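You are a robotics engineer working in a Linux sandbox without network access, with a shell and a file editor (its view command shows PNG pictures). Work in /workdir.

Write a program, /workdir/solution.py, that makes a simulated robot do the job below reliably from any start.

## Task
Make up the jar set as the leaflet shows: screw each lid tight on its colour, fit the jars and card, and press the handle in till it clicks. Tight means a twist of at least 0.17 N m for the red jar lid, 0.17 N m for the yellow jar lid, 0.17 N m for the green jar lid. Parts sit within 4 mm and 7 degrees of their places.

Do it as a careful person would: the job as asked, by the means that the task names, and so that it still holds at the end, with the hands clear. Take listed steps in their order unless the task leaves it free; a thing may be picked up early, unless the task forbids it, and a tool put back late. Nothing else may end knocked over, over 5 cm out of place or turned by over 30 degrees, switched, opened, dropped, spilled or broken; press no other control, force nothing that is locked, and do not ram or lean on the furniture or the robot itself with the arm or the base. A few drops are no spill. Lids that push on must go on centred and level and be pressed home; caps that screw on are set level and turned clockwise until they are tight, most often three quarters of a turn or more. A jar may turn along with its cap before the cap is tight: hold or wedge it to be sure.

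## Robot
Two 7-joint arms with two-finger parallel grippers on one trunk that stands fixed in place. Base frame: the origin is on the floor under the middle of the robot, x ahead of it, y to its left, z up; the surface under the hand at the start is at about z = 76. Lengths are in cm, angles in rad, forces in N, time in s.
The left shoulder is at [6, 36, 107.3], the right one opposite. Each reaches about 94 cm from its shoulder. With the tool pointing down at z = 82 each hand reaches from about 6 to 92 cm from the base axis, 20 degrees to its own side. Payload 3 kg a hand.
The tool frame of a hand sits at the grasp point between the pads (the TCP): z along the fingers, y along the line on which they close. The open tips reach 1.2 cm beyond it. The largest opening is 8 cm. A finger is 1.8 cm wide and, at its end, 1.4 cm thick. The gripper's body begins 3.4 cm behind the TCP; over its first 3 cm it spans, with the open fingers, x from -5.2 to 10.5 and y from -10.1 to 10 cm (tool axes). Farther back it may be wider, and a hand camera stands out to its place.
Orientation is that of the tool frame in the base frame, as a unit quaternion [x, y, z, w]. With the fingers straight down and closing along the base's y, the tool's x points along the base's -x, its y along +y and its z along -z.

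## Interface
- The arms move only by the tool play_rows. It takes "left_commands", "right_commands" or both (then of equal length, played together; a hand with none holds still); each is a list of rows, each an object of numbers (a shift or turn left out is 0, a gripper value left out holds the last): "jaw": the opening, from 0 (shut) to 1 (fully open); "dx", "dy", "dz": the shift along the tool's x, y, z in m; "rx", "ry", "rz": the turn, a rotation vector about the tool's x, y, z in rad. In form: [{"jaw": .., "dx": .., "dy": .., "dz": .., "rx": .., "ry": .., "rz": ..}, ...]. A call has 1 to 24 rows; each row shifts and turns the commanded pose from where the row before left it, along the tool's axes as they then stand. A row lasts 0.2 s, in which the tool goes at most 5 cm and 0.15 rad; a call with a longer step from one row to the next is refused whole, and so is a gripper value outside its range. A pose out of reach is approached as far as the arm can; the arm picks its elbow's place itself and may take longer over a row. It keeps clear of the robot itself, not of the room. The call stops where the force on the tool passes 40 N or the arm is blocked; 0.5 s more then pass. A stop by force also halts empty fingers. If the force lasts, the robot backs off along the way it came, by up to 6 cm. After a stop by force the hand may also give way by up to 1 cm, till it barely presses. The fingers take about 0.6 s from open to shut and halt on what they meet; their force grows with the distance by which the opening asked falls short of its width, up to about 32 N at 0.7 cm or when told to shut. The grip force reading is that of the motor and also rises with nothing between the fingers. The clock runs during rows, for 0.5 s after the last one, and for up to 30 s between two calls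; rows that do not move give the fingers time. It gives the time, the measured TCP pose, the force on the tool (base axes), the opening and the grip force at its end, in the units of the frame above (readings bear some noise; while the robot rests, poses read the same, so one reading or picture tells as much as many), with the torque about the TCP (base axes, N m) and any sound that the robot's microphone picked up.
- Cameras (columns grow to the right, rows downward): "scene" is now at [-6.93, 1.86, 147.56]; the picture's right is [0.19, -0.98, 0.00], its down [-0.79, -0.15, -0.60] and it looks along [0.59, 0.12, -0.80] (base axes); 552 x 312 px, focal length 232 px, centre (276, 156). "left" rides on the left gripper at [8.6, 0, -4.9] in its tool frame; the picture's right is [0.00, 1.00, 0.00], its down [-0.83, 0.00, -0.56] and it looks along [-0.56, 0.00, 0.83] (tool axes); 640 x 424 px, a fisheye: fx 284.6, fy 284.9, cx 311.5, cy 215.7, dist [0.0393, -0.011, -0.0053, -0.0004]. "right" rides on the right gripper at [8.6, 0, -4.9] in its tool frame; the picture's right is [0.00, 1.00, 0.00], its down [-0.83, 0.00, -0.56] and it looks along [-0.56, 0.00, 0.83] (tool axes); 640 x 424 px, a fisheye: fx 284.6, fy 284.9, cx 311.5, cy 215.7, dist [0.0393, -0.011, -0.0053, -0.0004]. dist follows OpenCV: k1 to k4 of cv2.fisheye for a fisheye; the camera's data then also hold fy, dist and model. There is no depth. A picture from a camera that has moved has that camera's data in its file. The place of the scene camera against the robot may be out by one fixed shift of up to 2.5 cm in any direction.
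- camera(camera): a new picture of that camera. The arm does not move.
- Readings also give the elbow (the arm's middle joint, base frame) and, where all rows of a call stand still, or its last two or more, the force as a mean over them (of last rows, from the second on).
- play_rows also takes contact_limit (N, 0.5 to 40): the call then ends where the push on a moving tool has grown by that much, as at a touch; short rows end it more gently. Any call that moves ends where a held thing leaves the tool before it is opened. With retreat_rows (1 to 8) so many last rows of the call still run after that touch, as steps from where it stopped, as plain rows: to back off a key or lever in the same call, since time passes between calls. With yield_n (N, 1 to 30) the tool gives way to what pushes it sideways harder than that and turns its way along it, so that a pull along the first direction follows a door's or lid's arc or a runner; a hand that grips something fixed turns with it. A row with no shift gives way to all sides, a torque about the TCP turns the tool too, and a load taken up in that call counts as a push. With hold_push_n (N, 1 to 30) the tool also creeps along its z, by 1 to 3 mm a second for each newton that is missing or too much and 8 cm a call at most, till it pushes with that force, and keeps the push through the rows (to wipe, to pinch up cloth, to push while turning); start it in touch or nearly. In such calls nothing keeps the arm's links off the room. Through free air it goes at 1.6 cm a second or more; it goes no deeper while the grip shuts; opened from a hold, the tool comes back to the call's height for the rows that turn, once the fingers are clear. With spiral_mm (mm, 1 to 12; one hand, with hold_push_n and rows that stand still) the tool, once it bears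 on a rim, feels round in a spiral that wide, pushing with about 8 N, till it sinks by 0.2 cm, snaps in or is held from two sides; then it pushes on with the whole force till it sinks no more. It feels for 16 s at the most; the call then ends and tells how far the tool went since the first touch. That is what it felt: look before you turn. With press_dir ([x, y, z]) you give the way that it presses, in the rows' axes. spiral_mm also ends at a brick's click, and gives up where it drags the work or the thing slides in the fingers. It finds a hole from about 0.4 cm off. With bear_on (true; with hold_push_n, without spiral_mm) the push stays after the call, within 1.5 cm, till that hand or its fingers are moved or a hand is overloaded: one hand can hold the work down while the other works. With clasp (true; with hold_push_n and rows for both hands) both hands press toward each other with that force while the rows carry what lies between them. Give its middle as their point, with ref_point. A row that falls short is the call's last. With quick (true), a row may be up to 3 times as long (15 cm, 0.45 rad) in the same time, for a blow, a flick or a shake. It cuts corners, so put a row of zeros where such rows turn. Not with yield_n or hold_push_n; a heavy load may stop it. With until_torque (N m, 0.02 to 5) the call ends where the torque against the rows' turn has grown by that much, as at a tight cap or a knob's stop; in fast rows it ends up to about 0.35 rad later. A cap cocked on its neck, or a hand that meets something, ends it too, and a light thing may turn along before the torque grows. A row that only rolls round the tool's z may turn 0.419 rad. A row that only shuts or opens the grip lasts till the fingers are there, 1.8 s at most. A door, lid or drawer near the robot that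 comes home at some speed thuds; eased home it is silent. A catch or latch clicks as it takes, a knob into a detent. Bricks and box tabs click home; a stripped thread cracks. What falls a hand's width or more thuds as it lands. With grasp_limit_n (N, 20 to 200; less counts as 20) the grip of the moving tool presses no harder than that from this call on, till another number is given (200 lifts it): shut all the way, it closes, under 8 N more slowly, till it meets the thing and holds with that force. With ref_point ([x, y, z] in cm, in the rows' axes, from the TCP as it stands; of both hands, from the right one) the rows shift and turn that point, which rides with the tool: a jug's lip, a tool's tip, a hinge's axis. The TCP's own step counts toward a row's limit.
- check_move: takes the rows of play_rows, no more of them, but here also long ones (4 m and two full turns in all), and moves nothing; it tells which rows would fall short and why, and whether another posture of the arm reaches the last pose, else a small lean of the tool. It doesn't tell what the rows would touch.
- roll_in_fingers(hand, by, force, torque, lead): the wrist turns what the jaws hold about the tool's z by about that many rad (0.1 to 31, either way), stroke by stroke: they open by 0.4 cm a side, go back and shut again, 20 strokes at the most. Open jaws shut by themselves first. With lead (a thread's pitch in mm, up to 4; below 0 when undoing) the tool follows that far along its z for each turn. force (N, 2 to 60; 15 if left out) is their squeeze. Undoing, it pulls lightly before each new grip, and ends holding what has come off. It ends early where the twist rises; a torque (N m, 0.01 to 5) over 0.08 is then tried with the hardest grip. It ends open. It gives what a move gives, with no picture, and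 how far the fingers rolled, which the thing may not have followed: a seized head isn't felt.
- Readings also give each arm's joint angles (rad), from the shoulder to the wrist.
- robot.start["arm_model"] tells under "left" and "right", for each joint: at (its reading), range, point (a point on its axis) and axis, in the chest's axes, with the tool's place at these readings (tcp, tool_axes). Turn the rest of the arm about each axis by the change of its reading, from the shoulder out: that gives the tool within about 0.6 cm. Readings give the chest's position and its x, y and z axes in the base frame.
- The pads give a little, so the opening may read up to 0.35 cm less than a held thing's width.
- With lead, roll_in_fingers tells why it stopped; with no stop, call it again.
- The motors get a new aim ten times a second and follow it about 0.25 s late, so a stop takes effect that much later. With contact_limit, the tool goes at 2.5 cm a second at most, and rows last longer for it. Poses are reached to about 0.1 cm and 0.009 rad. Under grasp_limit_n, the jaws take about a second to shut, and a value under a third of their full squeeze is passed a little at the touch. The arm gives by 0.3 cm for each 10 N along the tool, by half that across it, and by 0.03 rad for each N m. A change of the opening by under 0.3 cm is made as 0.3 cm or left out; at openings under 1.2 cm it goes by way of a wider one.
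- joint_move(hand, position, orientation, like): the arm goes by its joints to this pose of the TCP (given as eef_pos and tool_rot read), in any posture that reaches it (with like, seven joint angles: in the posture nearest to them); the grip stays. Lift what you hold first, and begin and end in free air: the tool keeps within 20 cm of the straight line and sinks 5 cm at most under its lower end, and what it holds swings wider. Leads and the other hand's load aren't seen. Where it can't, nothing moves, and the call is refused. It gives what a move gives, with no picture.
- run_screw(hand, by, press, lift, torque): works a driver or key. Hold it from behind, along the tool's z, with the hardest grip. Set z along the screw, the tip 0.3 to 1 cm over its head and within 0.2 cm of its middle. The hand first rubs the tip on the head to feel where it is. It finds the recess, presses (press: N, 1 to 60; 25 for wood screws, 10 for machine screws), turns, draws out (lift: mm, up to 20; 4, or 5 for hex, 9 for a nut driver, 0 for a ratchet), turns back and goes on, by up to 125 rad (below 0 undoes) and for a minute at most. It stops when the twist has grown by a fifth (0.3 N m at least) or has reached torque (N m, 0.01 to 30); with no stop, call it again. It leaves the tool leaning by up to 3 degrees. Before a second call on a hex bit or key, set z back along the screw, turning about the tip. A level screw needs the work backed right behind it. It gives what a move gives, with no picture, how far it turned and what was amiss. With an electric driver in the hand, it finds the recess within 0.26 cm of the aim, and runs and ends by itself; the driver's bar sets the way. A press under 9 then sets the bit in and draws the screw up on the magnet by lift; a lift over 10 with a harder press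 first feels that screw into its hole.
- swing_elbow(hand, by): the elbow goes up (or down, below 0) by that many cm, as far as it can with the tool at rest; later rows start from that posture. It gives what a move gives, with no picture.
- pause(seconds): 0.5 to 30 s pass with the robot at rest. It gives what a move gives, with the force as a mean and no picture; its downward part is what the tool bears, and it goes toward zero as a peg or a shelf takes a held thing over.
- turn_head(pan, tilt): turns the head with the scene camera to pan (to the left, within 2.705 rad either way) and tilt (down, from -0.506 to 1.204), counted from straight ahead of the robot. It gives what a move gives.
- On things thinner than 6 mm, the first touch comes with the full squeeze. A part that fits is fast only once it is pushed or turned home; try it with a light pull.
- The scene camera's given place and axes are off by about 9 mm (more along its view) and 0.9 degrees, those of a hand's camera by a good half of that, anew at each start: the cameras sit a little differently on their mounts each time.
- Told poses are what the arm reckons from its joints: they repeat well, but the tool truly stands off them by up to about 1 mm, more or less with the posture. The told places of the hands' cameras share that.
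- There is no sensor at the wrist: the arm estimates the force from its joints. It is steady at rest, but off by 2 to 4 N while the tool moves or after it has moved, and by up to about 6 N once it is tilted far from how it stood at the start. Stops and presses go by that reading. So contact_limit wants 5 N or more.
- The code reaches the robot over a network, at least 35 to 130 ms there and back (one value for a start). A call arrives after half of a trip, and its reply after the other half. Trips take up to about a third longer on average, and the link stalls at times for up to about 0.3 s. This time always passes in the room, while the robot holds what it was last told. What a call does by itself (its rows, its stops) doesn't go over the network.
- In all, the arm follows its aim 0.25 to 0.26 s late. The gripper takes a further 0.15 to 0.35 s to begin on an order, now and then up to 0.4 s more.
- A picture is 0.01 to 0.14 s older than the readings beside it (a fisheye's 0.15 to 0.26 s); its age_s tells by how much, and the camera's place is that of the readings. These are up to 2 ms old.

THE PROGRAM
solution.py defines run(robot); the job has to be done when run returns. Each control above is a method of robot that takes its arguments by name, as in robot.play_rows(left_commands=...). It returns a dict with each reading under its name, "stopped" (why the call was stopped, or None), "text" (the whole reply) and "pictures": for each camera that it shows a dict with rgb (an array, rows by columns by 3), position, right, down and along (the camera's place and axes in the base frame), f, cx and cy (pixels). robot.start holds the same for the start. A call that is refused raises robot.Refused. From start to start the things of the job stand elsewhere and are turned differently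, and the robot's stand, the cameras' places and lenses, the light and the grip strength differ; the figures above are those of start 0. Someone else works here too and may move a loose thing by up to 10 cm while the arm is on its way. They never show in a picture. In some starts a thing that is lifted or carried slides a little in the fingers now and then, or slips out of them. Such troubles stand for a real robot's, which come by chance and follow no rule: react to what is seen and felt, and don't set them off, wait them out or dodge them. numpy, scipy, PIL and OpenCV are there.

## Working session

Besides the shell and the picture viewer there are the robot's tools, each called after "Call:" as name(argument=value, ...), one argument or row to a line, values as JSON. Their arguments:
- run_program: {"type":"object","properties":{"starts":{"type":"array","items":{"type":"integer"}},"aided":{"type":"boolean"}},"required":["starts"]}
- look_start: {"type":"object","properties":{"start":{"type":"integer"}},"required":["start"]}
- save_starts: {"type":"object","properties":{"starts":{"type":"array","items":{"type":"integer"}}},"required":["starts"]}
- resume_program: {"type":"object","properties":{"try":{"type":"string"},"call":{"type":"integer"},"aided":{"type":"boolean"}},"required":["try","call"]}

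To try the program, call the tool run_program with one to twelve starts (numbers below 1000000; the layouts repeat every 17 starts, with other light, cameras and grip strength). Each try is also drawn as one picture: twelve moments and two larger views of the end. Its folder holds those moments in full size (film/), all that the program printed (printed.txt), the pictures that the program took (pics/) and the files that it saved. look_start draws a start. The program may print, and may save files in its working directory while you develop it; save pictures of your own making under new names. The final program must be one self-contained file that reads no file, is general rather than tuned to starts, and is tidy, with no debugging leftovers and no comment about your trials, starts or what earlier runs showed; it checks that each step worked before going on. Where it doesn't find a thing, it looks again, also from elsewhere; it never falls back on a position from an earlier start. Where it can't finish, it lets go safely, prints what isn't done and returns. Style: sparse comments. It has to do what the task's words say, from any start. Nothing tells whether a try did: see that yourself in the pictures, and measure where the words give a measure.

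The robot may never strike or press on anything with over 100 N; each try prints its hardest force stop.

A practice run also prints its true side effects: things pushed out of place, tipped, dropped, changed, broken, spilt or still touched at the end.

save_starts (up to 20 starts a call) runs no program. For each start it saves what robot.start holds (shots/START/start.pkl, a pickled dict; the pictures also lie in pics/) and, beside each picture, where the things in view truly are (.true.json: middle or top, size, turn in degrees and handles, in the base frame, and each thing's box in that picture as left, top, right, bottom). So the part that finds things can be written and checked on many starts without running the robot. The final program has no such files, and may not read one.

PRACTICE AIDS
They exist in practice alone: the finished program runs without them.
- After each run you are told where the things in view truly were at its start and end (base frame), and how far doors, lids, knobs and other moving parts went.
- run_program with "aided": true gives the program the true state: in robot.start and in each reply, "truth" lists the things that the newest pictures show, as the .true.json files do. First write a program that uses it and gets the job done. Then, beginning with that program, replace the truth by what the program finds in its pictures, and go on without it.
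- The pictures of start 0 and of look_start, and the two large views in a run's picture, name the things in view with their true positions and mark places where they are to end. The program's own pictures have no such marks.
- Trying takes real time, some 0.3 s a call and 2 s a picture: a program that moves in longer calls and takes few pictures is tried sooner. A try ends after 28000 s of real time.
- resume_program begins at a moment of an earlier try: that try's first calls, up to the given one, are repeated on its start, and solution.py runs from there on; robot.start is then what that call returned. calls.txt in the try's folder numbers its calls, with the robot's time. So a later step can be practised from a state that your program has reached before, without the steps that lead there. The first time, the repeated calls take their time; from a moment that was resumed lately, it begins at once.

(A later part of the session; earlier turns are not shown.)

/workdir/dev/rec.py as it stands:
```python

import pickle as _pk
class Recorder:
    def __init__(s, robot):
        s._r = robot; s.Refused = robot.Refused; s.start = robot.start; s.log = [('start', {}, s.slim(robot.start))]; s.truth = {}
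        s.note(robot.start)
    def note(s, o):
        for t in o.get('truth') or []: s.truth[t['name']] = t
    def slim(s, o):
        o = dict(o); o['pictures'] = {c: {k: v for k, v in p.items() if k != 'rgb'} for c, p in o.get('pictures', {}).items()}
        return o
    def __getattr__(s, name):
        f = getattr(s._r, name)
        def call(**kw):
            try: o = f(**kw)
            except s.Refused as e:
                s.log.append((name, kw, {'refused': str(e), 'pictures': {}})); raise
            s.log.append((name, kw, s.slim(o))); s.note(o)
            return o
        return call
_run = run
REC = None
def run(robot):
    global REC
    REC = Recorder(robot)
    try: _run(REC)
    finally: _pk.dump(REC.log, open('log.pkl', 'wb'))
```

Call:
resume_program(
  try="046_start1025",
  call=57,
  aided=true,
)

```text
start 1025: the program ran to its end; ended at 718 s after 311 calls; force stops 0; side effects: none; picture: runs/047_start1025/film.png
truly, at the start (base frame, cm): wooden jar carrier middle [69.9, 16.9, 78.4], turned -5.0 degrees; red sweet jar middle [60.9, 58.8, 78.5], turned -156.0 degrees; yellow sweet jar middle [62.8, 29.3, 80.5], turned 36.0 degrees; green sweet jar middle [76.9, 34.2, 80.5], turned -138.0 degrees; whale card middle [80.0, -5.0, 79.7], turned -90.0 degrees; red jar lid middle [60.0, 5.4, 77.7], turned 175.0 degrees; yellow jar lid middle [68.9, 0.0, 77.7], turned 36.0 degrees; green jar lid middle [54.5, -8.4, 77.4], turned 35.0 degrees; carrying handle middle [71.5, -16.5, 83.8], turned 0.0 degrees; handle holder middle [71.5, -16.5, 77.9], turned 0.0 degrees; beige work board middle [70.5, 16.0, 76.4], turned -90.0 degrees; slotted block middle [80.0, -5.0, 77.7], turned -90.0 degrees
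truly, at the end (base frame, cm): wooden jar carrier middle [70.0, 16.9, 78.4], turned -5.0 degrees; red sweet jar middle [63.6, 18.4, 81.3], turned 175.0 degrees; yellow sweet jar middle [70.1, 17.9, 81.3], turned 85.0 degrees; green sweet jar middle [76.7, 17.3, 81.3], turned 175.0 degrees; whale card middle [80.0, -5.0, 79.7], turned -90.0 degrees; red jar lid middle [60.0, 5.4, 77.7], turned 175.0 degrees; yellow jar lid middle [68.9, 0.0, 77.7], turned 36.0 degrees; green jar lid middle [54.5, -8.4, 77.4], turned 35.0 degrees; carrying handle middle [71.5, -16.5, 83.8], turned 0.0 degrees; beige work board middle [70.5, 16.0, 76.4], turned -90.0 degrees; leaflet middle [97.3, 13.5, 89.3], turned -92.0 degrees; gift with a red bow middle [96.0, 45.7, 85.9], turned -89.0 degrees; maroon gift middle [96.1, 45.9, 79.2], turned -91.0 degrees; slotted block middle [80.0, -5.0, 77.7], turned -90.0 degrees
truly, parts that move: lower blank right front tab turns from 90 (shut) to 0 (open) degrees: -0 at the start, -0 to -0 on the way, -0 at the end; upper blank right front tab turns from 90 (shut) to 0 (open) degrees: -0 at the start, -0 to -0 on the way, -0 at the end
[40] red jar: the red jar is not where it was seen
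[76] red jar: it had fallen over
[105] red jar: it slipped from the fingers
[158] True
[202] DRAWN [74.2, 44.0, 79.4] 90 from [70.64 43.99 79.45]
[219] DRAWN [77.6, 44.0, 79.4] 90 from [74.11 44.08 79.45]
[219] HEMMED [77.56 44.17 79.45]
[226] green jar: it was hemmed in
[279] True
[279] lay no way to take the yellow jar to its place
[311] True
```

```bash
cd /workdir && grep -v screw runs/047_start1025/debug.txt | grep -v "found .* was\|refit\|confirm carrier" | awk -F'[][]' '$2>=33' | grep -v "lk -\?0.[012]" | cut -c1-150
```

```text
[36]    way red jar left 3.1 grip 16 twist -141 -56
[40] red jar: the red jar is not where it was seen
[60]    way red jar left 3.1 grip 16 twist -144 -53
[64]    confirm red jar was (-0.17 -0.04 0.05 0.3 -0.0) fit (-0.27 0.01 0.05 0.2 -0.0) sh 1.00 n 12 lk 0.79
[76] red jar: it had fallen over
[98]    way red jar left 1.4 grip 5 twist 108 -37
[101]    confirm red jar was (-0.10 -0.14 0.05 -0.1 0.0) fit (-0.07 -0.10 0.05 -0.3 0.0) sh 1.00 n 12 lk 0.98
[105] red jar: it slipped from the fingers
[119]    way red jar left 1.4 grip 5 twist 111 -37
[123]    confirm red jar was (0.04 -0.15 0.05 0.1 0.0) fit (0.05 -0.12 0.05 0.1 0.0) sh 1.00 n 12 lk 0.93
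[137]    way red jar left 0.8 grip 0 twist -24 -33
[140]    confirm red jar was (-0.07 -0.08 0.05 0.0 0.0) fit (-0.01 -0.00 0.05 -0.1 0.0) sh 0.92 n 11 lk 0.79
[152]    short -0.11 (0, 0) 
[158]    confirm red jar was (-0.04 -0.02 0.05 0.1 0.0) fit (-0.02 0.04 0.05 -0.0 0.0) sh 1.00 n 24 lk 0.83
[158] True
[159]    way green jar left 11.4 grip 8 twist -16 -28
[163]    confirm green jar was (-0.02 -0.06 0.05 -0.1 0.0) fit (-0.16 0.12 0.05 -0.1 0.0) sh 1.00 n 12 lk 0.79
[185]    slide left 0.7 [3.5 0. ]
[189]    pressing 2.9
[190]    rubbed [0.07 0.06 0.17] 2.7
[202] DRAWN [74.2, 44.0, 79.4] 90 from [70.64 43.99 79.45]
[202]    slide left 0.8 [3.5 0. ]
[206]    pressing 2.8
[207]    rubbed [-0.05  0.1   0.19] 3.4
[219] DRAWN [77.6, 44.0, 79.4] 90 from [74.11 44.08 79.45]
[219] HEMMED [77.56 44.17 79.45]
[219]    slide left 0.8 [-4.5  0. ]
[223]    pressing 2.7
[224]    rubbed [ 0.13 -0.07  0.16] 1.7
[226] green jar: it was hemmed in
[241]    way green jar left 1.7 grip 8 twist -24 -39
[245]    confirm green jar was (0.04 0.10 0.05 -0.0 0.0) fit (0.03 0.07 0.05 -0.1 0.0) sh 1.00 n 12 lk 0.88
[258]    way green jar left 1.4 grip 0 twist 66 55
[261]    confirm green jar was (0.03 0.02 0.05 0.0 0.0) fit (0.06 -0.06 0.05 0.1 0.0) sh 1.00 n 12 lk 0.59
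[273]    short -0.00 (0, 0) 
[279]    confirm green jar was (-0.02 -0.04 0.05 0.3 0.0) fit (-0.03 -0.08 0.05 0.2 0.0) sh 1.00 n 24 lk 0.79
[279] True
[279] lay no way to take the yellow jar to its place
[290]    way yellow jar left 1.3 grip 0 twist -1 56
[293]    confirm yellow jar was (0.01 -0.03 0.05 0.9 0.0) fit (-0.01 -0.02 0.05 0.8 0.0) sh 1.00 n 12 lk 0.81
[305]    short 0.01 (0, 0) 
[311]    confirm yellow jar was (-0.09 -0.06 0.05 0.2 0.0) fit (-0.04 -0.01 0.05 0.0 0.0) sh 0.90 n 18 lk 0.75
[311] True
```

```bash
cd /workdir && ls && cat build.sh && wc -l src/*.py && ls runs | tail -20
```

```text
__pycache__
build.sh
dev
exp.sh
pics
runs
shots
solution.py
src
src_022
src_023
src_025
src_031
src_038
src_044
start0
tmp
#!/bin/bash
cd /workdir
if [ "$1" = final ]; then cat src/[a-z]_*.py | grep -v '#D$' > solution.py; else cat src/[a-z]_*.py dev/dbg.py dev/rec.py > solution.py; fi
python -m py_compile solution.py && wc -l solution.py
   87 src/a_geom.py
  240 src/b_shapes.py
  430 src/c_vision.py
  152 src/d_arm.py
   84 src/e_parts.py
  441 src/f_cell.py
  439 src/g_job.py
 1873 total
045_start412
045_start413
045_start414
045_start415
045_start416
045_start417
045_start418
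046_start1025
046_start1026
046_start1027
046_start1028
046_start1029
046_start1030
046_start419
046_start420
046_start421
046_start422
046_start423
046_start424
047_start1025
```

```bash
cd /workdir && cat src/a_geom.py src/d_arm.py src/e_parts.py
```

```text
"""Make up the jar set: jars into the carrier, lids screwed on, card fitted, handle pressed home.

Lengths are in cm and poses are 4 x 4 matrices in the base frame.
"""
import copy
import itertools
import math

import cv2
import numpy as np
from scipy.spatial.transform import Rotation

TABLE = 76.0
BOARD_TOP = TABLE + 0.9
BOARD_HALF = np.array([14.5, 37.0])
COLOURS = ('red', 'yellow', 'green')


class Trouble(Exception):
    """A step did not work out; lost names a thing that is not where it was taken to be."""

    def __init__(self, sign, lost=None):
        super().__init__(sign)
        self.lost = lost


# ---------------------------------------------------------------- poses

def shift(x=0.0, y=0.0, z=0.0):
    pose = np.eye(4)
    pose[:3, 3] = x, y, z
    return pose


def motion(v):
    """Poses from rows of (shift, rotation vector)."""
    v = np.asarray(v, float)
    pose = np.zeros(v.shape[:-1] + (4, 4))
    pose[..., :3, :3] = Rotation.from_rotvec(v[..., 3:].reshape(-1, 3)).as_matrix().reshape(v.shape[:-1] + (3, 3))
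    pose[..., :3, 3] = v[..., :3]
    pose[..., 3, 3] = 1
    return pose


def spin(axis, degrees):
    v = np.zeros(6)
    v[3 + 'xyz'.index(axis)] = math.radians(degrees)
    return motion(v)


def rotvec(pose):
    return Rotation.from_matrix(pose[..., :3, :3]).as_rotvec()


def inv(pose):
    return np.linalg.inv(pose)


def turned(pose, vectors):
    return np.asarray(vectors, float) @ np.swapaxes(pose[..., :3, :3], -1, -2)


def moved(pose, points):
    return turned(pose, points) + (pose[..., None, :3, 3] if pose.ndim > 2 else pose[:3, 3])


def yaw_of(pose):
    return np.degrees(np.arctan2(pose[..., 1, 0] - pose[..., 0, 1], pose[..., 0, 0] + pose[..., 1, 1]))


def tilt_of(pose):
    return np.degrees(np.arccos(np.clip(pose[..., 2, 2], -1, 1)))


def wrap(degrees, period=360.0):
    return (degrees + period / 2) % period - period / 2


def flat(x, y, z, yaw=0.0):
    return shift(x, y, z) @ spin('z', yaw)


def apart(a, b):
    return np.linalg.norm(a[..., :3, 3] - b[..., :3, 3], axis=-1)


DOWN = spin('y', 180)


# ---------------------------------------------------------------- arms

OPEN = 8.0


class Link:
    """The robot, its latest readings and the sounds that it has reported."""

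    def __init__(self, robot):
        self.robot, self.reading, self.heard = robot, robot.start, ''

    def call(self, control, **arguments):
        try:
            reply = getattr(self.robot, control)(**arguments)
        except self.robot.Refused as refusal:
            raise Trouble(f'{control} was refused: {refusal}') from None
        if 'left_eef_pos' in reply:
            self.reading = reply
        self.heard += ''.join(line for line in reply['text'].splitlines() if line.startswith('heard'))
        return reply


def rows_through(start, poses):
    steps = inv(np.array([start, *poses[:-1]])) @ np.array(poses)
    rows = np.hstack([steps[:, :3, 3] / 100, rotvec(steps)])
    return [dict(zip(('dx', 'dy', 'dz', 'rx', 'ry', 'rz'), row)) for row in rows.tolist()]


class Arm:
    """An arm with its gripper and camera. Its aim is the pose that the rows so far have asked for."""

    def __init__(self, link, name):
        self.link, self.name = link, name
        self.side = 1 if name == 'left' else -1
        self.shoulder = np.add(link.reading['chest position'], (6, 36 * self.side, 0))
        self.home = flat(36, 46 * self.side, 108) @ DOWN
        self.aim, self.plain = self.pose, self.joints
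        self.mount, self.seat = inv(self.pose) @ camera_pose(link.reading['pictures'][name]), np.eye(4)
        self.load, self.held, self.grip = None, None, None
        self.twists = [0.25] * 3

    @property
    def pose(self):
        pose = shift(*self.link.reading[f'{self.name}_eef_pos'])
        pose[:3, :3] = Rotation.from_quat(self.link.reading[f'{self.name}_tool_rot']).as_matrix()
        return pose

    @property
    def width(self):
        return self.link.reading[f'{self.name}_grip_width']

    @property
    def joints(self):
        return list(self.link.reading[f'{self.name}_joint angles'])

    @property
    def parked(self):
        return apart(self.pose, self.home) < 2

    @property
    def wound(self):
        """Whether the arm has drifted into a twisted posture."""
        return abs(self.joints[2]) > 1.5 or abs(self.joints[4]) > 1.7 or self.joints[5] < 0

    @property
    def torque(self):
        """The twist against a clockwise turn, in N m."""
        return self.link.reading[f'{self.name}_ft_torque'][2]

    @property
    def push(self):
        return self.link.reading[f'{self.name}_contact_force'][2]

    def easy_heading(self, poses):
        """The heading of the hand with the wrist in the middle of its range."""
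        way = poses[..., :2, 3] - 21 * poses[..., :2, 2] - self.shoulder[:2]
        return np.degrees(np.arctan2(way[..., 1], way[..., 0])) - 45 * self.side

    def twist(self, poses):
        return wrap(yaw_of(poses @ DOWN) - self.easy_heading(poses))

    def strain(self, poses):
        """How awkward the poses are for this arm; infinite where it can't take them."""
        way = poses[..., :3, 3] - 21 * poses[..., :3, 2] - self.shoulder
        axial = np.sum(way * poses[..., :3, 2], -1)
        radial = np.sqrt(np.maximum(np.sum(way ** 2, -1) - axial ** 2, 0))
        spare, twist = 71.7 - np.hypot(axial, radial - 8.8), np.abs(self.twist(poses))
        out = np.linalg.norm(way[..., :2], axis=-1)
        span = np.hypot(out - 8.8, way[..., 2])
        forearm = np.arcsin(np.minimum((span ** 2 + 476) / (78.6 * span), 1)) - 0.21
        forearm += np.arctan2(way[..., 2], out - 8.8)
        bend = forearm - np.arctan2(np.sum(way[..., :2] * poses[..., :2, 2], -1) / out, -poses[..., 2, 2])
        cost = 3 * ramp(-spare, -6, -1) ** 2 + 3 * ramp(twist, 110, 155) ** 2 + twist / 300 + ramp(-spare, -40, 0)
        cost += 8 * ramp(-bend, -0.35, 0.35) ** 1.5
        return np.where((spare > 0.7) & (twist < 160) & (span > 20) & (bend > -0.35), cost, np.inf)

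    def within_reach(self, pose):
        way = pose[:2, 3] - self.shoulder[:2]
        return shift(*way * (np.clip(np.linalg.norm(way), 32, 75) / np.linalg.norm(way) - 1)) @ pose

    def line(self, start, end, step=3.5, turn=0.13):
        """Poses along a straight line, turning the way that the wrist can."""
        ends = np.array([start, end])
        headings = self.easy_heading(ends) + self.twist(ends)
        leans = [rotvec(spin('z', -heading) @ pose @ DOWN) for heading, pose in zip(headings, ends)]
        a, b = np.column_stack([ends[:, :3, 3], headings, leans])
        angle = abs(math.radians(b[3] - a[3])) + np.linalg.norm(b[4:] - a[4:])
        count = math.ceil(max(apart(start, end) / step, angle / turn, 1))
        return [flat(*v[:4]) @ motion([0, 0, 0, *v[4:]]) @ DOWN for v in np.linspace(a, b, count + 1)[1:]]

    def path(self, goals, *pace):
        return [pose for a, b in zip([self.aim, *goals], goals) for pose in self.line(a, b, *pace)]

    def can_pass(self, goals):
        rows = rows_through(self.aim, self.path(goals, 100, 1.4))[:24]
        return 'every row is in reach' in self.link.call('check_move', **{f'{self.name}_commands': rows})

    def play(self, rows, **options):
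        return self.link.call('play_rows', **{f'{self.name}_commands': rows}, **options)['stopped']

    def go(self, *goals, step=3.5, turn=0.13, opening=None, **options):
        """Move through the goals; gives the reason if the move was stopped."""
        poses = self.path(goals, step, turn)
        rows = rows_through(self.aim, poses)
        if opening is not None:
            rows[0]['jaw'] = opening / OPEN
        for first in range(0, len(rows), 24):
            stopped = self.play(rows[first:first + 24], **options)
            if stopped:
                self.aim = self.pose
                return stopped
        self.aim = poses[-1]
        return None

    def unwind(self):
        self.link.call('joint_move', hand=self.name, position=self.home[:3, 3].tolist(),
                       orientation=Rotation.from_matrix(self.home[:3, :3]).as_quat().tolist(), like=self.plain)
        self.rest()

    def jaws(self, opening):
        self.play([{'jaw': min(opening / OPEN, 1.0)}])

    def rest(self):
        """Let the arm come to rest in free air, and count further moves from where it truly is."""
        self.link.call('pause', seconds=0.5)
        self.aim = self.pose

    def look(self, board):
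        picture = self.link.call('camera', camera=self.name)['pictures'][self.name]
        return View(picture, self.pose @ self.mount, self.seat, self.pose, self.width).balance(board)


# ---------------------------------------------------------------- parts

class Grip:
    """A way to hold a part: the tool's pose in the part's frame, and the opening before and while holding.

    free tells along and about which of the tool's axes the hand's camera can see the part shift.
    """

    def __init__(self, point, width, opening, heading=0, lean=0, cost=0.0, free=(0.3, 0, 1, 0, 0.5, 0)):
        self.pose = flat(*point, heading) @ DOWN @ spin('y', lean)
        self.width, self.opening, self.free = width, opening, free
        self.cost = cost + abs(lean) / 10


class Part:
    """A thing on the table.

    rests are the groups of attitudes in which it may be found, turns those that leave it the same,
    and seat is its place in the carrier. After a fall it is taken by one of the righting grips;
    halfway is how it is put down where the hand can't turn it upright at once.
    """

    def __init__(self, shape, rests, turns=attitudes(1, 1), grips=(), seat=None, standoff=7.0,
                 righting=(), halfway=None):
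        self.shape, self.rests, self.turns = shape, rests, turns
        self.grips, self.seat, self.standoff = grips, seat, standoff
        self.righting, self.halfway = righting, halfway


LYING = shift(z=JAR_HALF) @ spin('y', -90) @ shift(z=-JAR_HEIGHT / 2)
JAR_RESTS = [np.concatenate([attitudes(90, 10), attitudes(360, 15, LYING)])]
JAR_RESTS += [np.concatenate([attitudes(360, 15, shift(z=z) @ spin('x', lean) @ shift(z=-JAR_HEIGHT / 2))
                              for lean in leans])
              for z, leans in ((3.7, (20, 70, 110)), (4.8, (20, 40, 60)), (5.8, (15, 75, 95)))]
FLIP = shift(z=LABEL_MIDDLE) @ spin('x', 180) @ shift(z=-LABEL_MIDDLE)
LID_RESTS = [attitudes(1, 1), np.concatenate([attitudes(360, 20, shift(z=z) @ spin('x', lean) @ shift(z=-0.8))
                                              for z, lean in ((2.0, 30), (2.5, 60), (2.5, 90))])]
LID_TILTED = shift(z=2.35) @ spin('y', -45) @ shift(z=-0.8)
HANDLE_FLAT = shift(z=0.9) @ spin('x', -90) @ shift(z=-HANDLE_HEIGHT / 2)
FACE_UP = spin('x', -90) @ shift(z=-CARD_HEIGHT / 2)
CARD_RESTS = [attitudes(360, 15, shift(z=z) @ FACE_UP) for z in (0.1, 1.8)]
CARD_RESTS += [np.concatenate([attitudes(360, 15, shift(z=z) @ spin('x', lean) @ turn @ FACE_UP)
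                               for turn in attitudes(360, 90)])
               for z, lean in ((0.1, 19), (1.2, 26), (2.0, 52), (2.5, 82))]

JAR_GRIPS = [Grip((0, 0, 5), 5.05, 7.4, lean=lean) for lean in (0, -15, 15, -30, 30, -45, 45, 55)]
NECK_GRIPS = [Grip((0, 0, 7.15), 4.3, 6.4, heading, lean, 4, (0.3, 0, 1, 0, 0.5, 1))
              for heading in range(0, 90, 15) for lean in (0, -15)]
SIDE_GRIPS = [Grip((1.6 * side, 0, z), 5.05, 7.4, lean=lean * side, cost=0.5 - max(lean - 50, 0) / 10)
              for side in (-1, 1) for z, lean in ((5, 42), (5, 55), (4.2, 72), (4.2, 90), (4.2, 108))]
LID_GRIPS = [Grip((0, 0, LID_HEIGHT), 4.95, 7.2)]
RIM_GRIPS = [Grip((0, 0, 0.8), 4.95, 7.2, lean=lean, free=None) for lean in (45, 60, 75, 90)]
CARD_GRIPS = [Grip((x, 0, 4.7), 0.2, 2.4, heading, lean, abs(x) / 2, None)
              for x in (0, -1.6, 1.6) for heading in (0, 180) for lean in (0, -12, 12, 24)]
BAR_GRIPS = [Grip((0, 0, 12.2), 1.75, 4.6, 0, lean, cost, (0, 0, 1, 0, 0.5, 0))
             for lean, cost in ((0, 0), (-7, 0.4), (12, 0))]
POST_GRIPS = [Grip((x, -0.85, z), 0.78, 3.2, 90 * side, -lean * side, -lean / 10, None)
              for x in (-11.05, 11.05) for z in (8.2, 5.5) for side in (-1, 1) for lean in (35, 47, 58, 75, 90, 110)]
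POST_GRIPS = [grip for grip in POST_GRIPS if hand(grip.opening).gap(grip.pose, HANDLE.bulk) > 0.1]
WALL_GRIPS = [Grip((x, 0, 2.4), 1.05, 3.5, heading) for x in (-PITCH / 2, PITCH / 2) for heading in (-90, 90)]
LID_ON, LID_TIGHT, THREAD = 6.6, 6.05, 0.4

PARTS = {
    'carrier': Part(CARRIER, [attitudes(360, 10)]),
    'holder': Part(HOLDER, [attitudes(180, 10)]),
    'block': Part(BLOCK, [attitudes(180, 15)]),
    'card': Part(CARD, CARD_RESTS, grips=CARD_GRIPS, seat=shift(0, SLOT_Y, FLOOR), standoff=6),
    'handle': Part(HANDLE, [], attitudes(360, 180), BAR_GRIPS, shift(z=FLOOR), 6, POST_GRIPS, HANDLE_FLAT),
}
for index, colour in enumerate(COLOURS):
    pocket = shift((index - 1) * PITCH, 0, FLOOR)
    PARTS[f'{colour} jar'] = Part(JARS[colour], JAR_RESTS, attitudes(360, 90), JAR_GRIPS + NECK_GRIPS, pocket,
                                  7, JAR_GRIPS + SIDE_GRIPS, LYING)
    PARTS[f'{colour} lid'] = Part(LIDS[colour], LID_RESTS, attitudes(360, 15), LID_GRIPS,
                                  pocket @ shift(z=LID_TIGHT), 8, RIM_GRIPS, LID_TILTED)
WOODEN = ('carrier', 'holder', 'block')
STANDS = {'card': 'block', 'handle': 'holder'}

# In the board's frame: what it rests on, the gifts and the leaflet behind it, and the space that loose things may fill.
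FLOORS = BOARD.bulk + boxes((-30, 40, -60, 70, -5, -0.9))
BACKDROP = boxes((16.2, 37, 19, 41, -1, 12.8)) + boxes((0, 8, -31, 22, 0, 30)).at(shift(16.3, 0, -0.9) @ spin('y', 24))
CLUTTER = boxes((-25, 17, -50, 60, 0, JAR_HEIGHT))
```

```bash
cd /workdir && cat src/f_cell.py
```

```text
# ---------------------------------------------------------------- the work cell

SURVEY = {'left': ((-4, 12, 102, 75), (-6, 20, 104, 0), (-4, 32, 101, -85), (-3, 24, 97, -160)),
          'right': ((-4, -4, 102, -60), (-6, -10, 104, 0), (-4, -20, 101, 90), (-3, -10, 97, 165))}
SURVEY_SHIFTS = ((0, 0), (4, 7), (2, -7))
HOLLOW = 0.1
HOPS = ((0, 0), (0, 0.15), (0, -0.15), (0.2, 0), (-0.2, 0), (0.18, 0.18), (-0.18, -0.18), (0.18, -0.18), (-0.18, 0.18))


class Cell:
    """What is known of the table, and the looking and moving that every step needs.

    where holds the pose of each thing that has been found; riders, in the carrier's frame, those that are fitted.
    """

    def __init__(self, robot):
        self.link = Link(robot)
        self.arms = [Arm(self.link, name) for name in ('left', 'right')]
        self.board = rough_board([View(picture, camera_pose(picture)) for picture in robot.start['pictures'].values()])
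        self.where, self.riders, self.calibrated = {}, {}, False
        self.survey_shifts = itertools.cycle(SURVEY_SHIFTS)

    def things(self, *but):
        but = (*but, *self.riders) if 'carrier' in but else but
        return sum((PARTS[name].shape.bulk.at(pose) for name, pose in self.where.items() if name not in but), Solid())

    def obstacles(self, *but):
        return self.things(*but) + BACKDROP.at(self.board)

    def shape(self, name):
        if name == 'carrier' and self.riders:
            return CARRIER.bearing([(PARTS[rider].shape, inside) for rider, inside in self.riders.items()])
        return PARTS[name].shape

    def note(self, name, pose):
        self.where[name] = pose
        if name in self.riders:
            self.riders[name] = inv(self.where['carrier']) @ pose
        elif name == 'carrier':
            self.where.update({rider: pose @ inside for rider, inside in self.riders.items()})

    def seat(self, name):
        return self.where['carrier'] @ PARTS[name].seat

    def in_seat(self, name, rise=0.3, play=0.35, lean=7):
        off = inv(self.seat(name)) @ self.where[name]
        held = any(arm.load == name for arm in self.arms)
        return not held and np.abs(off[:2, 3]).max() < play and -0.3 < off[2, 3] < rise and tilt_of(off) < lean

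    def on_board(self, poses, points, margin=0.0):
        return (np.abs(moved(inv(self.board) @ poses, points)[..., :2]) < BOARD_HALF - margin).all((-1, -2))

    # ------------------------------------------------------------ moving

    def other(self, arm):
        return self.arms[arm is self.arms[0]]

    def move(self, arm, *goals, **options):
        stopped = arm.go(*goals, **options)
        if arm.load:
            self.note(arm.load, arm.pose @ arm.held)
            if arm.width < 0.4 * arm.grip.width or 'left the tool' in (stopped or ''):
                lost, arm.load = arm.load, None
                raise Trouble('it slipped from the fingers', lost)
        return stopped

    def route(self, arm, start, goal):
        """The way over everything from one pose to another."""
        if apart(start, goal) < 1.5 and np.linalg.norm(rotvec(inv(start) @ goal)) < 0.1:
            return [goal]
        body = hand(OPEN) + (PARTS[arm.load].shape.bulk.at(arm.held) if arm.load else Solid())
        others = self.obstacles(arm.load) + CLUTTER.at(self.board)
        for height in np.arange(min(start[2, 3], goal[2, 3], 107), 108):
            ends = [shift(z=max(height - pose[2, 3], 0)) @ pose for pose in (start, goal)]
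            if body.gap(ends + arm.line(*ends, 2.5, 0.2), others).min() > 1.5:
                break
        return [*ends, goal]

    def travel(self, arm, goal, opening=None):
        self.park(self.other(arm))
        for _ in range(2):
            stopped = self.move(arm, *self.route(arm, arm.aim, goal), opening=opening)
            arm.rest()
            if stopped:
                raise Trouble(f'the {arm.name} arm was stopped on its way')
            if apart(arm.pose, goal) < 0.5 and np.linalg.norm(rotvec(inv(arm.pose) @ goal)) < 0.04:
                return
        raise Trouble(f'the {arm.name} arm does not get there')

    def park(self, arm):
        if not arm.parked:
            self.move(arm, *self.route(arm, arm.aim, arm.home))
            arm.rest()
        if arm.wound:
            arm.unwind()
        if not arm.parked:
            raise Trouble(f'the {arm.name} arm does not get out of the way')

    # ------------------------------------------------------------ looking

    def look_from(self, arm, pose):
        self.travel(arm, arm.within_reach(pose))
        return arm.look(self.board)

    def look_round(self, arm, point, headings, height):
        """Pictures of a point from the given headings, past the load if there is one."""
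        poses = [arm.within_reach(flat(*point[:2], height, heading) @ shift(-4, 9 if arm.load else 0) @ DOWN)
                 for heading in headings]
        poses.sort(key=lambda pose: abs(arm.twist(pose) - arm.twist(arm.aim)))
        return [self.look_from(arm, pose) for pose in poses]

    def survey(self):
        """Look over the whole board, from other places each time, and find what is missing."""
        middle = self.board[:2, 3] + next(self.survey_shifts)
        groups = [[self.look_from(arm, flat(*middle + (x, y), z, yaw) @ DOWN) for x, y, z, yaw in SURVEY[arm.name]]
                  for arm in self.arms]
        views = sum(groups, [])
        if not self.calibrated:
            for group in groups:
                seat_by_pads(group)
            self.board = fit(BOARD, rough_board(views), views, reach=1.2, turn=2).pose
            self.calibrate(groups)
            self.calibrated = all([self.find(name, views) for name in ('carrier', 'holder')])
            self.calibrate(groups)
            self.where.clear()
        for name in PARTS:
            if name not in self.where:
                self.find(name, views)
        check(self, 'found', *self.where)  #D
        return views

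    def calibrate(self, groups):
        views = sum(groups, [])
        level = [(PARTS[name].shape, pose) for name, pose in self.where.items() if tilt_of(pose) < 1]
        for arm, seat in zip(self.arms, calibrate(groups, [(BOARD, self.board), *level])):
            arm.seat = seat
        self.board = fit(BOARD, self.board, views, reach=0.4, turn=1).pose
        for view in views:
            view.balance(self.board)

    def match(self, name, views, start, free=PLANAR, wide=True):
        """Fit a thing right at a pose or, where that does clearly better, a little off it."""
        shape, others = self.shape(name), self.things(name)
        seen, starts = fit(shape, start, views, free, 0.12, 0.6, others), [start] * wide
        if wide and name == 'carrier':
            step, _ = climb(lambda steps: likeness(shape, about(start, shape.middle, steps), views),
                            (0.7, 0.7, 0, 0, 0, 0.12))
            starts.append(about(start, shape.middle, step))
        seen = max([seen] + [fit(shape, pose, views, free, 0.6, 6, others) for pose in starts],
                   key=lambda other: other.count * 1.1 + 1 if other is seen else other.count)
        seen.looks = likeness(shape, seen.pose[None], views, others)[0]
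        check(self, 'confirm', name, seen=seen, start=start)  #D
        return seen

    def seat_matches(self, name, views):
        """Fits for a part in its seat, or not quite down in it."""
        if PARTS[name].seat is None or 'carrier' not in self.where:
            return []
        offs = [np.eye(4)] + [shift(z=0.6) @ spin('y', angle) for angle in ((0, -12, 12) if name == 'card' else (0,))]
        return [self.match(name, views, self.seat(name) @ off, LEANING) for off in offs]

    def stand_matches(self, name, views):
        """The fit for a part in its stand, with its front to the robot."""
        if STANDS.get(name) not in self.where:
            return []
        poses = self.where[STANDS[name]] @ shift(z=GROOVE_FLOOR) @ attitudes(360, 180)
        return [self.match(name, views, poses[poses[:, 0, 1].argmax()])]

    def loose_matches(self, name, views, near):
        spots = moved(self.board, grid(np.arange(-22, 16), np.arange(-44, 55), (0,)))
        spots[:, 2] = ground(self.board, spots)
        if near is not None:
            spots = spots[np.linalg.norm(spots[:, :2] - near[:2, 3], axis=1) < (30 if name == 'handle' else 20)]
        if name == 'card':
            spots = spots[self.on_board(np.eye(4), spots[:, None], -2)]
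        if name in WOODEN:
            wood = self.things(name, *(other for other in PARTS if other not in WOODEN))
            spots = spots[~Solid(wood.frames, wood.halves + (1, 1, 5)).holds(spots)]
        shape = self.shape(name)
        guesses = [resting_poses(shape, views, spots, rests) for rests in PARTS[name].rests]
        if name == 'handle':
            guesses.append(handle_poses(views, spots, self.obstacles(name)))
        return [seen for poses in guesses if (seen := find(shape, views, poses, self.things(name)))]

    def accept(self, name, views, likely, others=()):
        """Note the best of the fits, favouring the likely ones; tells whether any is sure."""
        seen = max((seen for seen in (*likely, *others) if seen.sure()), default=None,
                   key=lambda seen: seen.merit() * (1.2 if seen in likely else 1))
        if seen:
            self.note(name, seen.pose @ FLIP if self.misread(name, seen.pose, views) else seen.pose)
        return bool(seen)

    def find(self, name, views, near=None):
        """Look for a thing anywhere in the views, or near a pose."""
        if name in STANDS and near is not None:
            self.find(STANDS[name], views, near)
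        return self.accept(name, views, self.stand_matches(name, views),
                           self.seat_matches(name, views) + self.loose_matches(name, views, near))

    def misread(self, name, pose, views):
        return name.endswith('jar') and tilt_of(pose) > 45 and wrong_way_up(pose, views)

    def confirm(self, name, views, free=PLANAR, wide=True):
        """Refit a thing near its known place; tells whether it is there, or None if the views don't show."""
        seen = self.match(name, views, self.where[name], free, wide)
        if seen.sure() and not self.misread(name, seen.pose, views):
            self.note(name, seen.pose)
            return True
        hidden = seen.visible < max(12, len(self.shape(name).edges) / 16)
        return None if hidden or seen.share > 0.8 else False

    def refit_riders(self, views):
        """See where the fitted parts stand within the play of their seats."""
        for name in self.riders:
            start = self.where[name].copy()
            start[:3, 3] = self.seat(name)[:3, 3]
            seen = fit(PARTS[name].shape, start, views, PLANAR, 0.14, 2.5, self.things(name))
            check(self, 'refit', name, seen=seen, start=self.where[name])  #D
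            if seen.count >= 9 and seen.share > 0.45 and apart(seen.pose, start) < 0.3:
                self.note(name, seen.pose)

    def search(self, name):
        """Find a thing again that is not where it was; gives the pictures."""
        near = self.where.get(name)
        if near is not None:
            arm = min(self.arms, key=lambda arm: (not arm.load, np.linalg.norm(near[:3, 3] - arm.shoulder)))
            height = 106 if 'handle' in (name, arm.load) else 99
            views = self.look_round(arm, near[:3, 3], arm.easy_heading(near) + np.array([-110, 0, 110]), height)
            if self.find(name, views, near):
                check(self, 'refound', name)  #D
                return views
            if arm.load:
                raise Trouble(f'the {name} is not in sight')
            del self.where[name]
        views = self.survey()
        if name not in self.where:
            raise Trouble(f'the {name} is not to be seen')
        return views

    def check_load(self, arm, view):
        """See how the load sits in the fingers; it may have slid down or tipped in them."""
        if arm.grip.free is None:
            return
        shape, before = PARTS[arm.load].shape, view.tool @ arm.held
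        starts = np.array([shift(z=-drop) @ before for drop in np.arange(0, 3.8, 0.25)])
        fits = [fit(shape, start, [view], arm.grip.free, 0.5, 4, axes=view.tool)
                for start in (before, starts[likeness(shape, starts, [view]).argmax()])]
        seen = fits[fits[1].count > 1.1 * fits[0].count + 1 and fits[1].share > fits[0].share]
        check(self, 'load', arm.load, seen=seen, start=before)  #D
        if seen.count >= 8 and seen.share > 0.5:
            ways = moved(seen.pose, shape.edges[:, 0]) - moved(before, shape.edges[:, 0])
            drop = ways.mean(0) * (0, 0, 1)
            if np.abs(ways - drop).max() > 0.2:
                arm.held = inv(view.tool) @ seen.pose
            elif abs(drop[2]) > 0.15:
                arm.held = inv(view.tool) @ shift(*drop) @ before
            self.note(arm.load, arm.pose @ arm.held)

    # ------------------------------------------------------------ taking and putting

    def cramp(self, poses, opening, others):
        """How tight the room is for a hand at the poses; infinite where it doesn't fit."""
        body, each = hand(opening), poses.reshape(-1, 4, 4)
        gap = body.gap(each, others)
        fits = (gap > 0.15) & (body.gap(each, FLOORS.at(self.board)) > 0.15) & (tilt_of(each @ DOWN) < 62)
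        return np.where(fits, 5 * ramp(-gap, -2, 0) ** 2, np.inf).reshape(poses.shape[:-2])

    def easiest(self, paths, opening, others, extra=0.0):
        """Of several paths for a tool, the one that comes easiest to either arm: its cost, the arm and its number."""
        room = self.cramp(paths, opening, others)
        costs = np.array([(arm.strain(paths) + room).max(1) + extra + 0.3 * arm.parked for arm in self.arms])
        index, number = np.unravel_index(costs.argmin(), costs.shape)
        return costs.min(), self.arms[index], number

    def ways(self, name, courses, but=(), grips=None):
        """The ways to take a thing and put it through one of the courses of poses, best first.

        Their costs count from the easiest way of taking it at all.
        """
        part, found, least = PARTS[name], [], np.inf
        starts = self.where[name] @ part.turns
        around, ahead = self.obstacles(name), self.obstacles(name, *but)
        for grip in grips or part.grips:
            takes = (starts @ grip.pose)[:, None] @ np.array([np.eye(4), shift(z=-part.standoff)])
            puts = courses @ grip.pose
            rooms = self.cramp(takes, grip.opening, around).max(1), self.cramp(puts, grip.width + 0.8, ahead).max(1)
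            for arm in self.arms:
                taking = rooms[0] + arm.strain(takes).max(1) + grip.cost
                least = min(least, taking.min())
                cost = taking[:, None] + rooms[1] + arm.strain(puts).max(1) + 0.3 * arm.parked
                cost += np.abs(arm.twist(takes[:, :1]) - arm.twist(puts[:, 0])) / 200
                found += [(cost[i, j], arm, grip, starts[i], j) for i, j in np.argwhere(np.isfinite(cost))]
        return sorted(((cost - least, *way) for cost, *way in found), key=lambda way: way[0])

    def take(self, name, courses, but=(), grips=None):
        """Pick up a thing so that it can go through one of the courses; gives the arm and the course's number."""
        ways = self.ways(name, courses, but, grips)
        for _, arm, grip, start, number in ways[:4] + [way for way in ways[4:] if way[1] is not ways[0][1]][:3]:
            above = start @ grip.pose @ shift(z=-PARTS[name].standoff)
            self.park(self.other(arm))
            if arm.wound:
                self.park(arm)
            if arm.can_pass([above, start @ grip.pose, above, *courses[number] @ grip.pose]):
                break
            print('   cannot pass', arm.name, _)  #D
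        else:
            raise Trouble(f'no way to take the {name} to its place')
        print('   way', name, arm.name, '%.1f' % _, 'grip', list(grips or PARTS[name].grips).index(grip), 'twist %.0f %.0f' % (arm.twist(above), arm.twist(courses[number][0] @ grip.pose)))  #D
        self.where[name], views = start, []
        if name in STANDS and tilt_of(start) < 45:
            sides = yaw_of(start) + np.array([-90, 90])
            side = sides[np.abs(wrap(sides - arm.easy_heading(start))).argmin()]
            views = self.look_round(arm, moved(flat(*start[:3, 3], side), (-5, 0, 0)), [side], max(above[2, 3] + 4, 92))
        view = self.grasp(arm, name, grip, views)
        print('   hollow %.3f' % hollowness(self.where[name], view)) if name.endswith('lid') else 0  #D
        if grip in LID_GRIPS and hollowness(self.where[name], view) > HOLLOW:
            self.turn_over(arm)
            raise Trouble('it was upside down')
        return arm, number

    def grasp(self, arm, name, grip, views=()):
        """Come down on a thing that is still there and shut the fingers on it; gives the last picture of it."""
        back = shift(z=-PARTS[name].standoff)
        self.travel(arm, self.where[name] @ grip.pose @ back, grip.opening)
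        view = arm.look(self.board)
        if not self.confirm(name, [*views, view]):
            raise Trouble(f'the {name} is not where it was seen', name)
        tool = self.where[name] @ grip.pose
        self.move(arm, tool @ back, tool @ shift(z=-4), step=2)
        if self.move(arm, tool, step=1, contact_limit=9):
            raise Trouble('the fingers met something', name)
        self.shut(arm, name, grip.width)
        arm.load, arm.grip = name, grip
        arm.held = shift(*(inv(arm.pose) @ tool)[:3, 3] * (1, 0, 1)) @ inv(grip.pose)
        return view

    def shut(self, arm, name, width):
        arm.jaws(0)
        if not 0.5 * width < arm.width or abs(arm.width - width) > 0.4:
            raise Trouble(f'the fingers closed to {arm.width} cm', name)

    def release(self, arm, gap, rise):
        arm.load = None
        arm.jaws(arm.width + gap)
        self.move(arm, arm.aim @ shift(z=-rise), step=1.5)
        arm.rest()

    def lower(self, arm, place, beyond=0.8, limit=7):
        """Bring the load down to its place; gives the height above it at which it was stopped."""
        self.move(arm, place @ shift(z=-beyond) @ inv(arm.held), step=0.2, contact_limit=limit)
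        return (inv(place) @ arm.pose @ arm.held)[2, 3]

    def feel_in(self, arm, place, lift, slack, hops=HOPS):
        """Lower the load into an opening, trying a little to the side each time it lands on the rim."""
        for hop in hops:
            self.move(arm, place @ shift(*hop, lift) @ inv(arm.held), step=1)
            arm.rest()
            short = self.lower(arm, place @ shift(*hop))
            print('   short %.2f' % short, hop, self.link.heard)  #D
            if short > slack and arm.grip.free:
                self.check_load(arm, arm.look(self.board))
                short = (inv(place) @ self.where[arm.load])[2, 3]
            if -0.6 < short < slack:
                return True
            self.move(arm, shift(*max(lift - short, 0.5) * place[:3, 2]) @ arm.aim, step=1)
            if short < 0:
                break
        return False

    def free_places(self, name, attitude=np.eye(4)):
        """Poses on the board with room round them, near the thing and well in from the edges."""
        spots = moved(self.board, grid(np.arange(-10, 8.1, 3), np.arange(-24, 33, 3), (0,)))
        places = np.concatenate([shift(*spot) @ attitudes(360, 30, attitude) for spot in spots])
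        shape = PARTS[name].shape
        places = places[self.on_board(places, shape.edges[:, 0], 1)]
        room = shape.bulk.gap(places, self.obstacles(name))
        if room.max() < 1.5:
            raise Trouble(f'there is no free place for the {name}')
        cost = apart(places, self.where[name]) + 10 * np.maximum(5 - room, 0)
        cost += 2 * np.maximum(np.abs(places[:, 0, 3] - self.board[0, 3]) - 4, 0)
        return places[room >= 1.5][np.argsort(cost[room >= 1.5])[:120]]

    def set_down(self, arm, place, stand=None):
        name = arm.load
        self.travel(arm, shift(z=2.5) @ place @ inv(arm.held))
        view = arm.look(self.board)
        self.check_load(arm, view)
        if stand:
            inside = inv(self.where[stand]) @ place
            self.confirm(stand, [view])
            place = self.where[stand] @ inside
        if not (stand and self.feel_in(arm, place, 2.5, 0.8)):
            self.move(arm, shift(z=2.5) @ place @ inv(arm.held), step=1)
            arm.rest()
            self.move(arm, shift(z=-4.5) @ arm.aim, step=0.2, contact_limit=7)
        self.release(arm, 1.2, 5)
        self.where[name] = place

    def stow(self, arm):
        """Put the load down safely: in its stand, or on a free place of the board."""
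        name = arm.load
        stand = STANDS[name] if STANDS.get(name) in self.where and arm.grip not in POST_GRIPS else None
        places = self.where[stand] @ shift(z=GROOVE_FLOOR) @ attitudes(360, 180) if stand else self.free_places(name)
        tools = places @ inv(arm.held)
        cost = arm.strain(tools) + self.cramp(tools, arm.grip.width + 1.2, self.obstacles(name))
        self.set_down(arm, places[(cost + apart(tools, arm.pose) / 10).argmin()], stand)

    def turn_over(self, giver):
        """Turn a lid over by passing it to the other hand, which comes from the opposite side."""
        name, taker = giver.load, self.other(giver)
        given, taken = (shift(self.board[0, 3] - 4, arm.side * LID_HEIGHT / 2, 102) @ spin('x', -90 * arm.side)
                        @ spin('z', -45) @ DOWN for arm in (giver, taker))
        self.travel(giver, given)
        self.move(taker, *self.route(taker, taker.aim, taken @ shift(z=-6)), opening=OPEN)
        taker.rest()
        if self.move(taker, taken, step=1, contact_limit=12) or apart(taker.pose, taken) > 0.5:
            self.park(taker)
            raise Trouble('the hands do not meet')
        self.shut(taker, name, giver.grip.width)
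        taker.load, taker.grip, taker.held = name, giver.grip, inv(giver.grip.pose)
        self.release(giver, 2, 6)
        self.stow(taker)

    def touch_down(self, arm, name, path, opening):
        """Set the fingertips down at the first pose of the path; gives the path at the height that they found."""
        self.travel(arm, shift(z=1.5) @ path[0], opening)
        if not self.move(arm, shift(z=-0.8) @ path[0], step=0.1, contact_limit=6):
            raise Trouble('the fingers came down on nothing', name)
        return shift(z=arm.pose[2, 3] - path[0][2, 3]) @ path

    def rub(self, arm, name, path, opening):
        """Press the fingertips on a thing at the first pose of the path, and draw it along the rest."""
        path = shift(z=-0.2 - opening / 20) @ self.touch_down(arm, name, path, opening)
        self.move(arm, path[0], step=0.12)
        print('   pressing', arm.push)  #D
        self.move(arm, *path[1:], step=0.4, turn=0.06)
        print('   rubbed', arm.pose[:3, 3] - path[-1][:3, 3], arm.push)  #D
        self.move(arm, arm.aim @ shift(z=-5), step=1)
        arm.rest()
```

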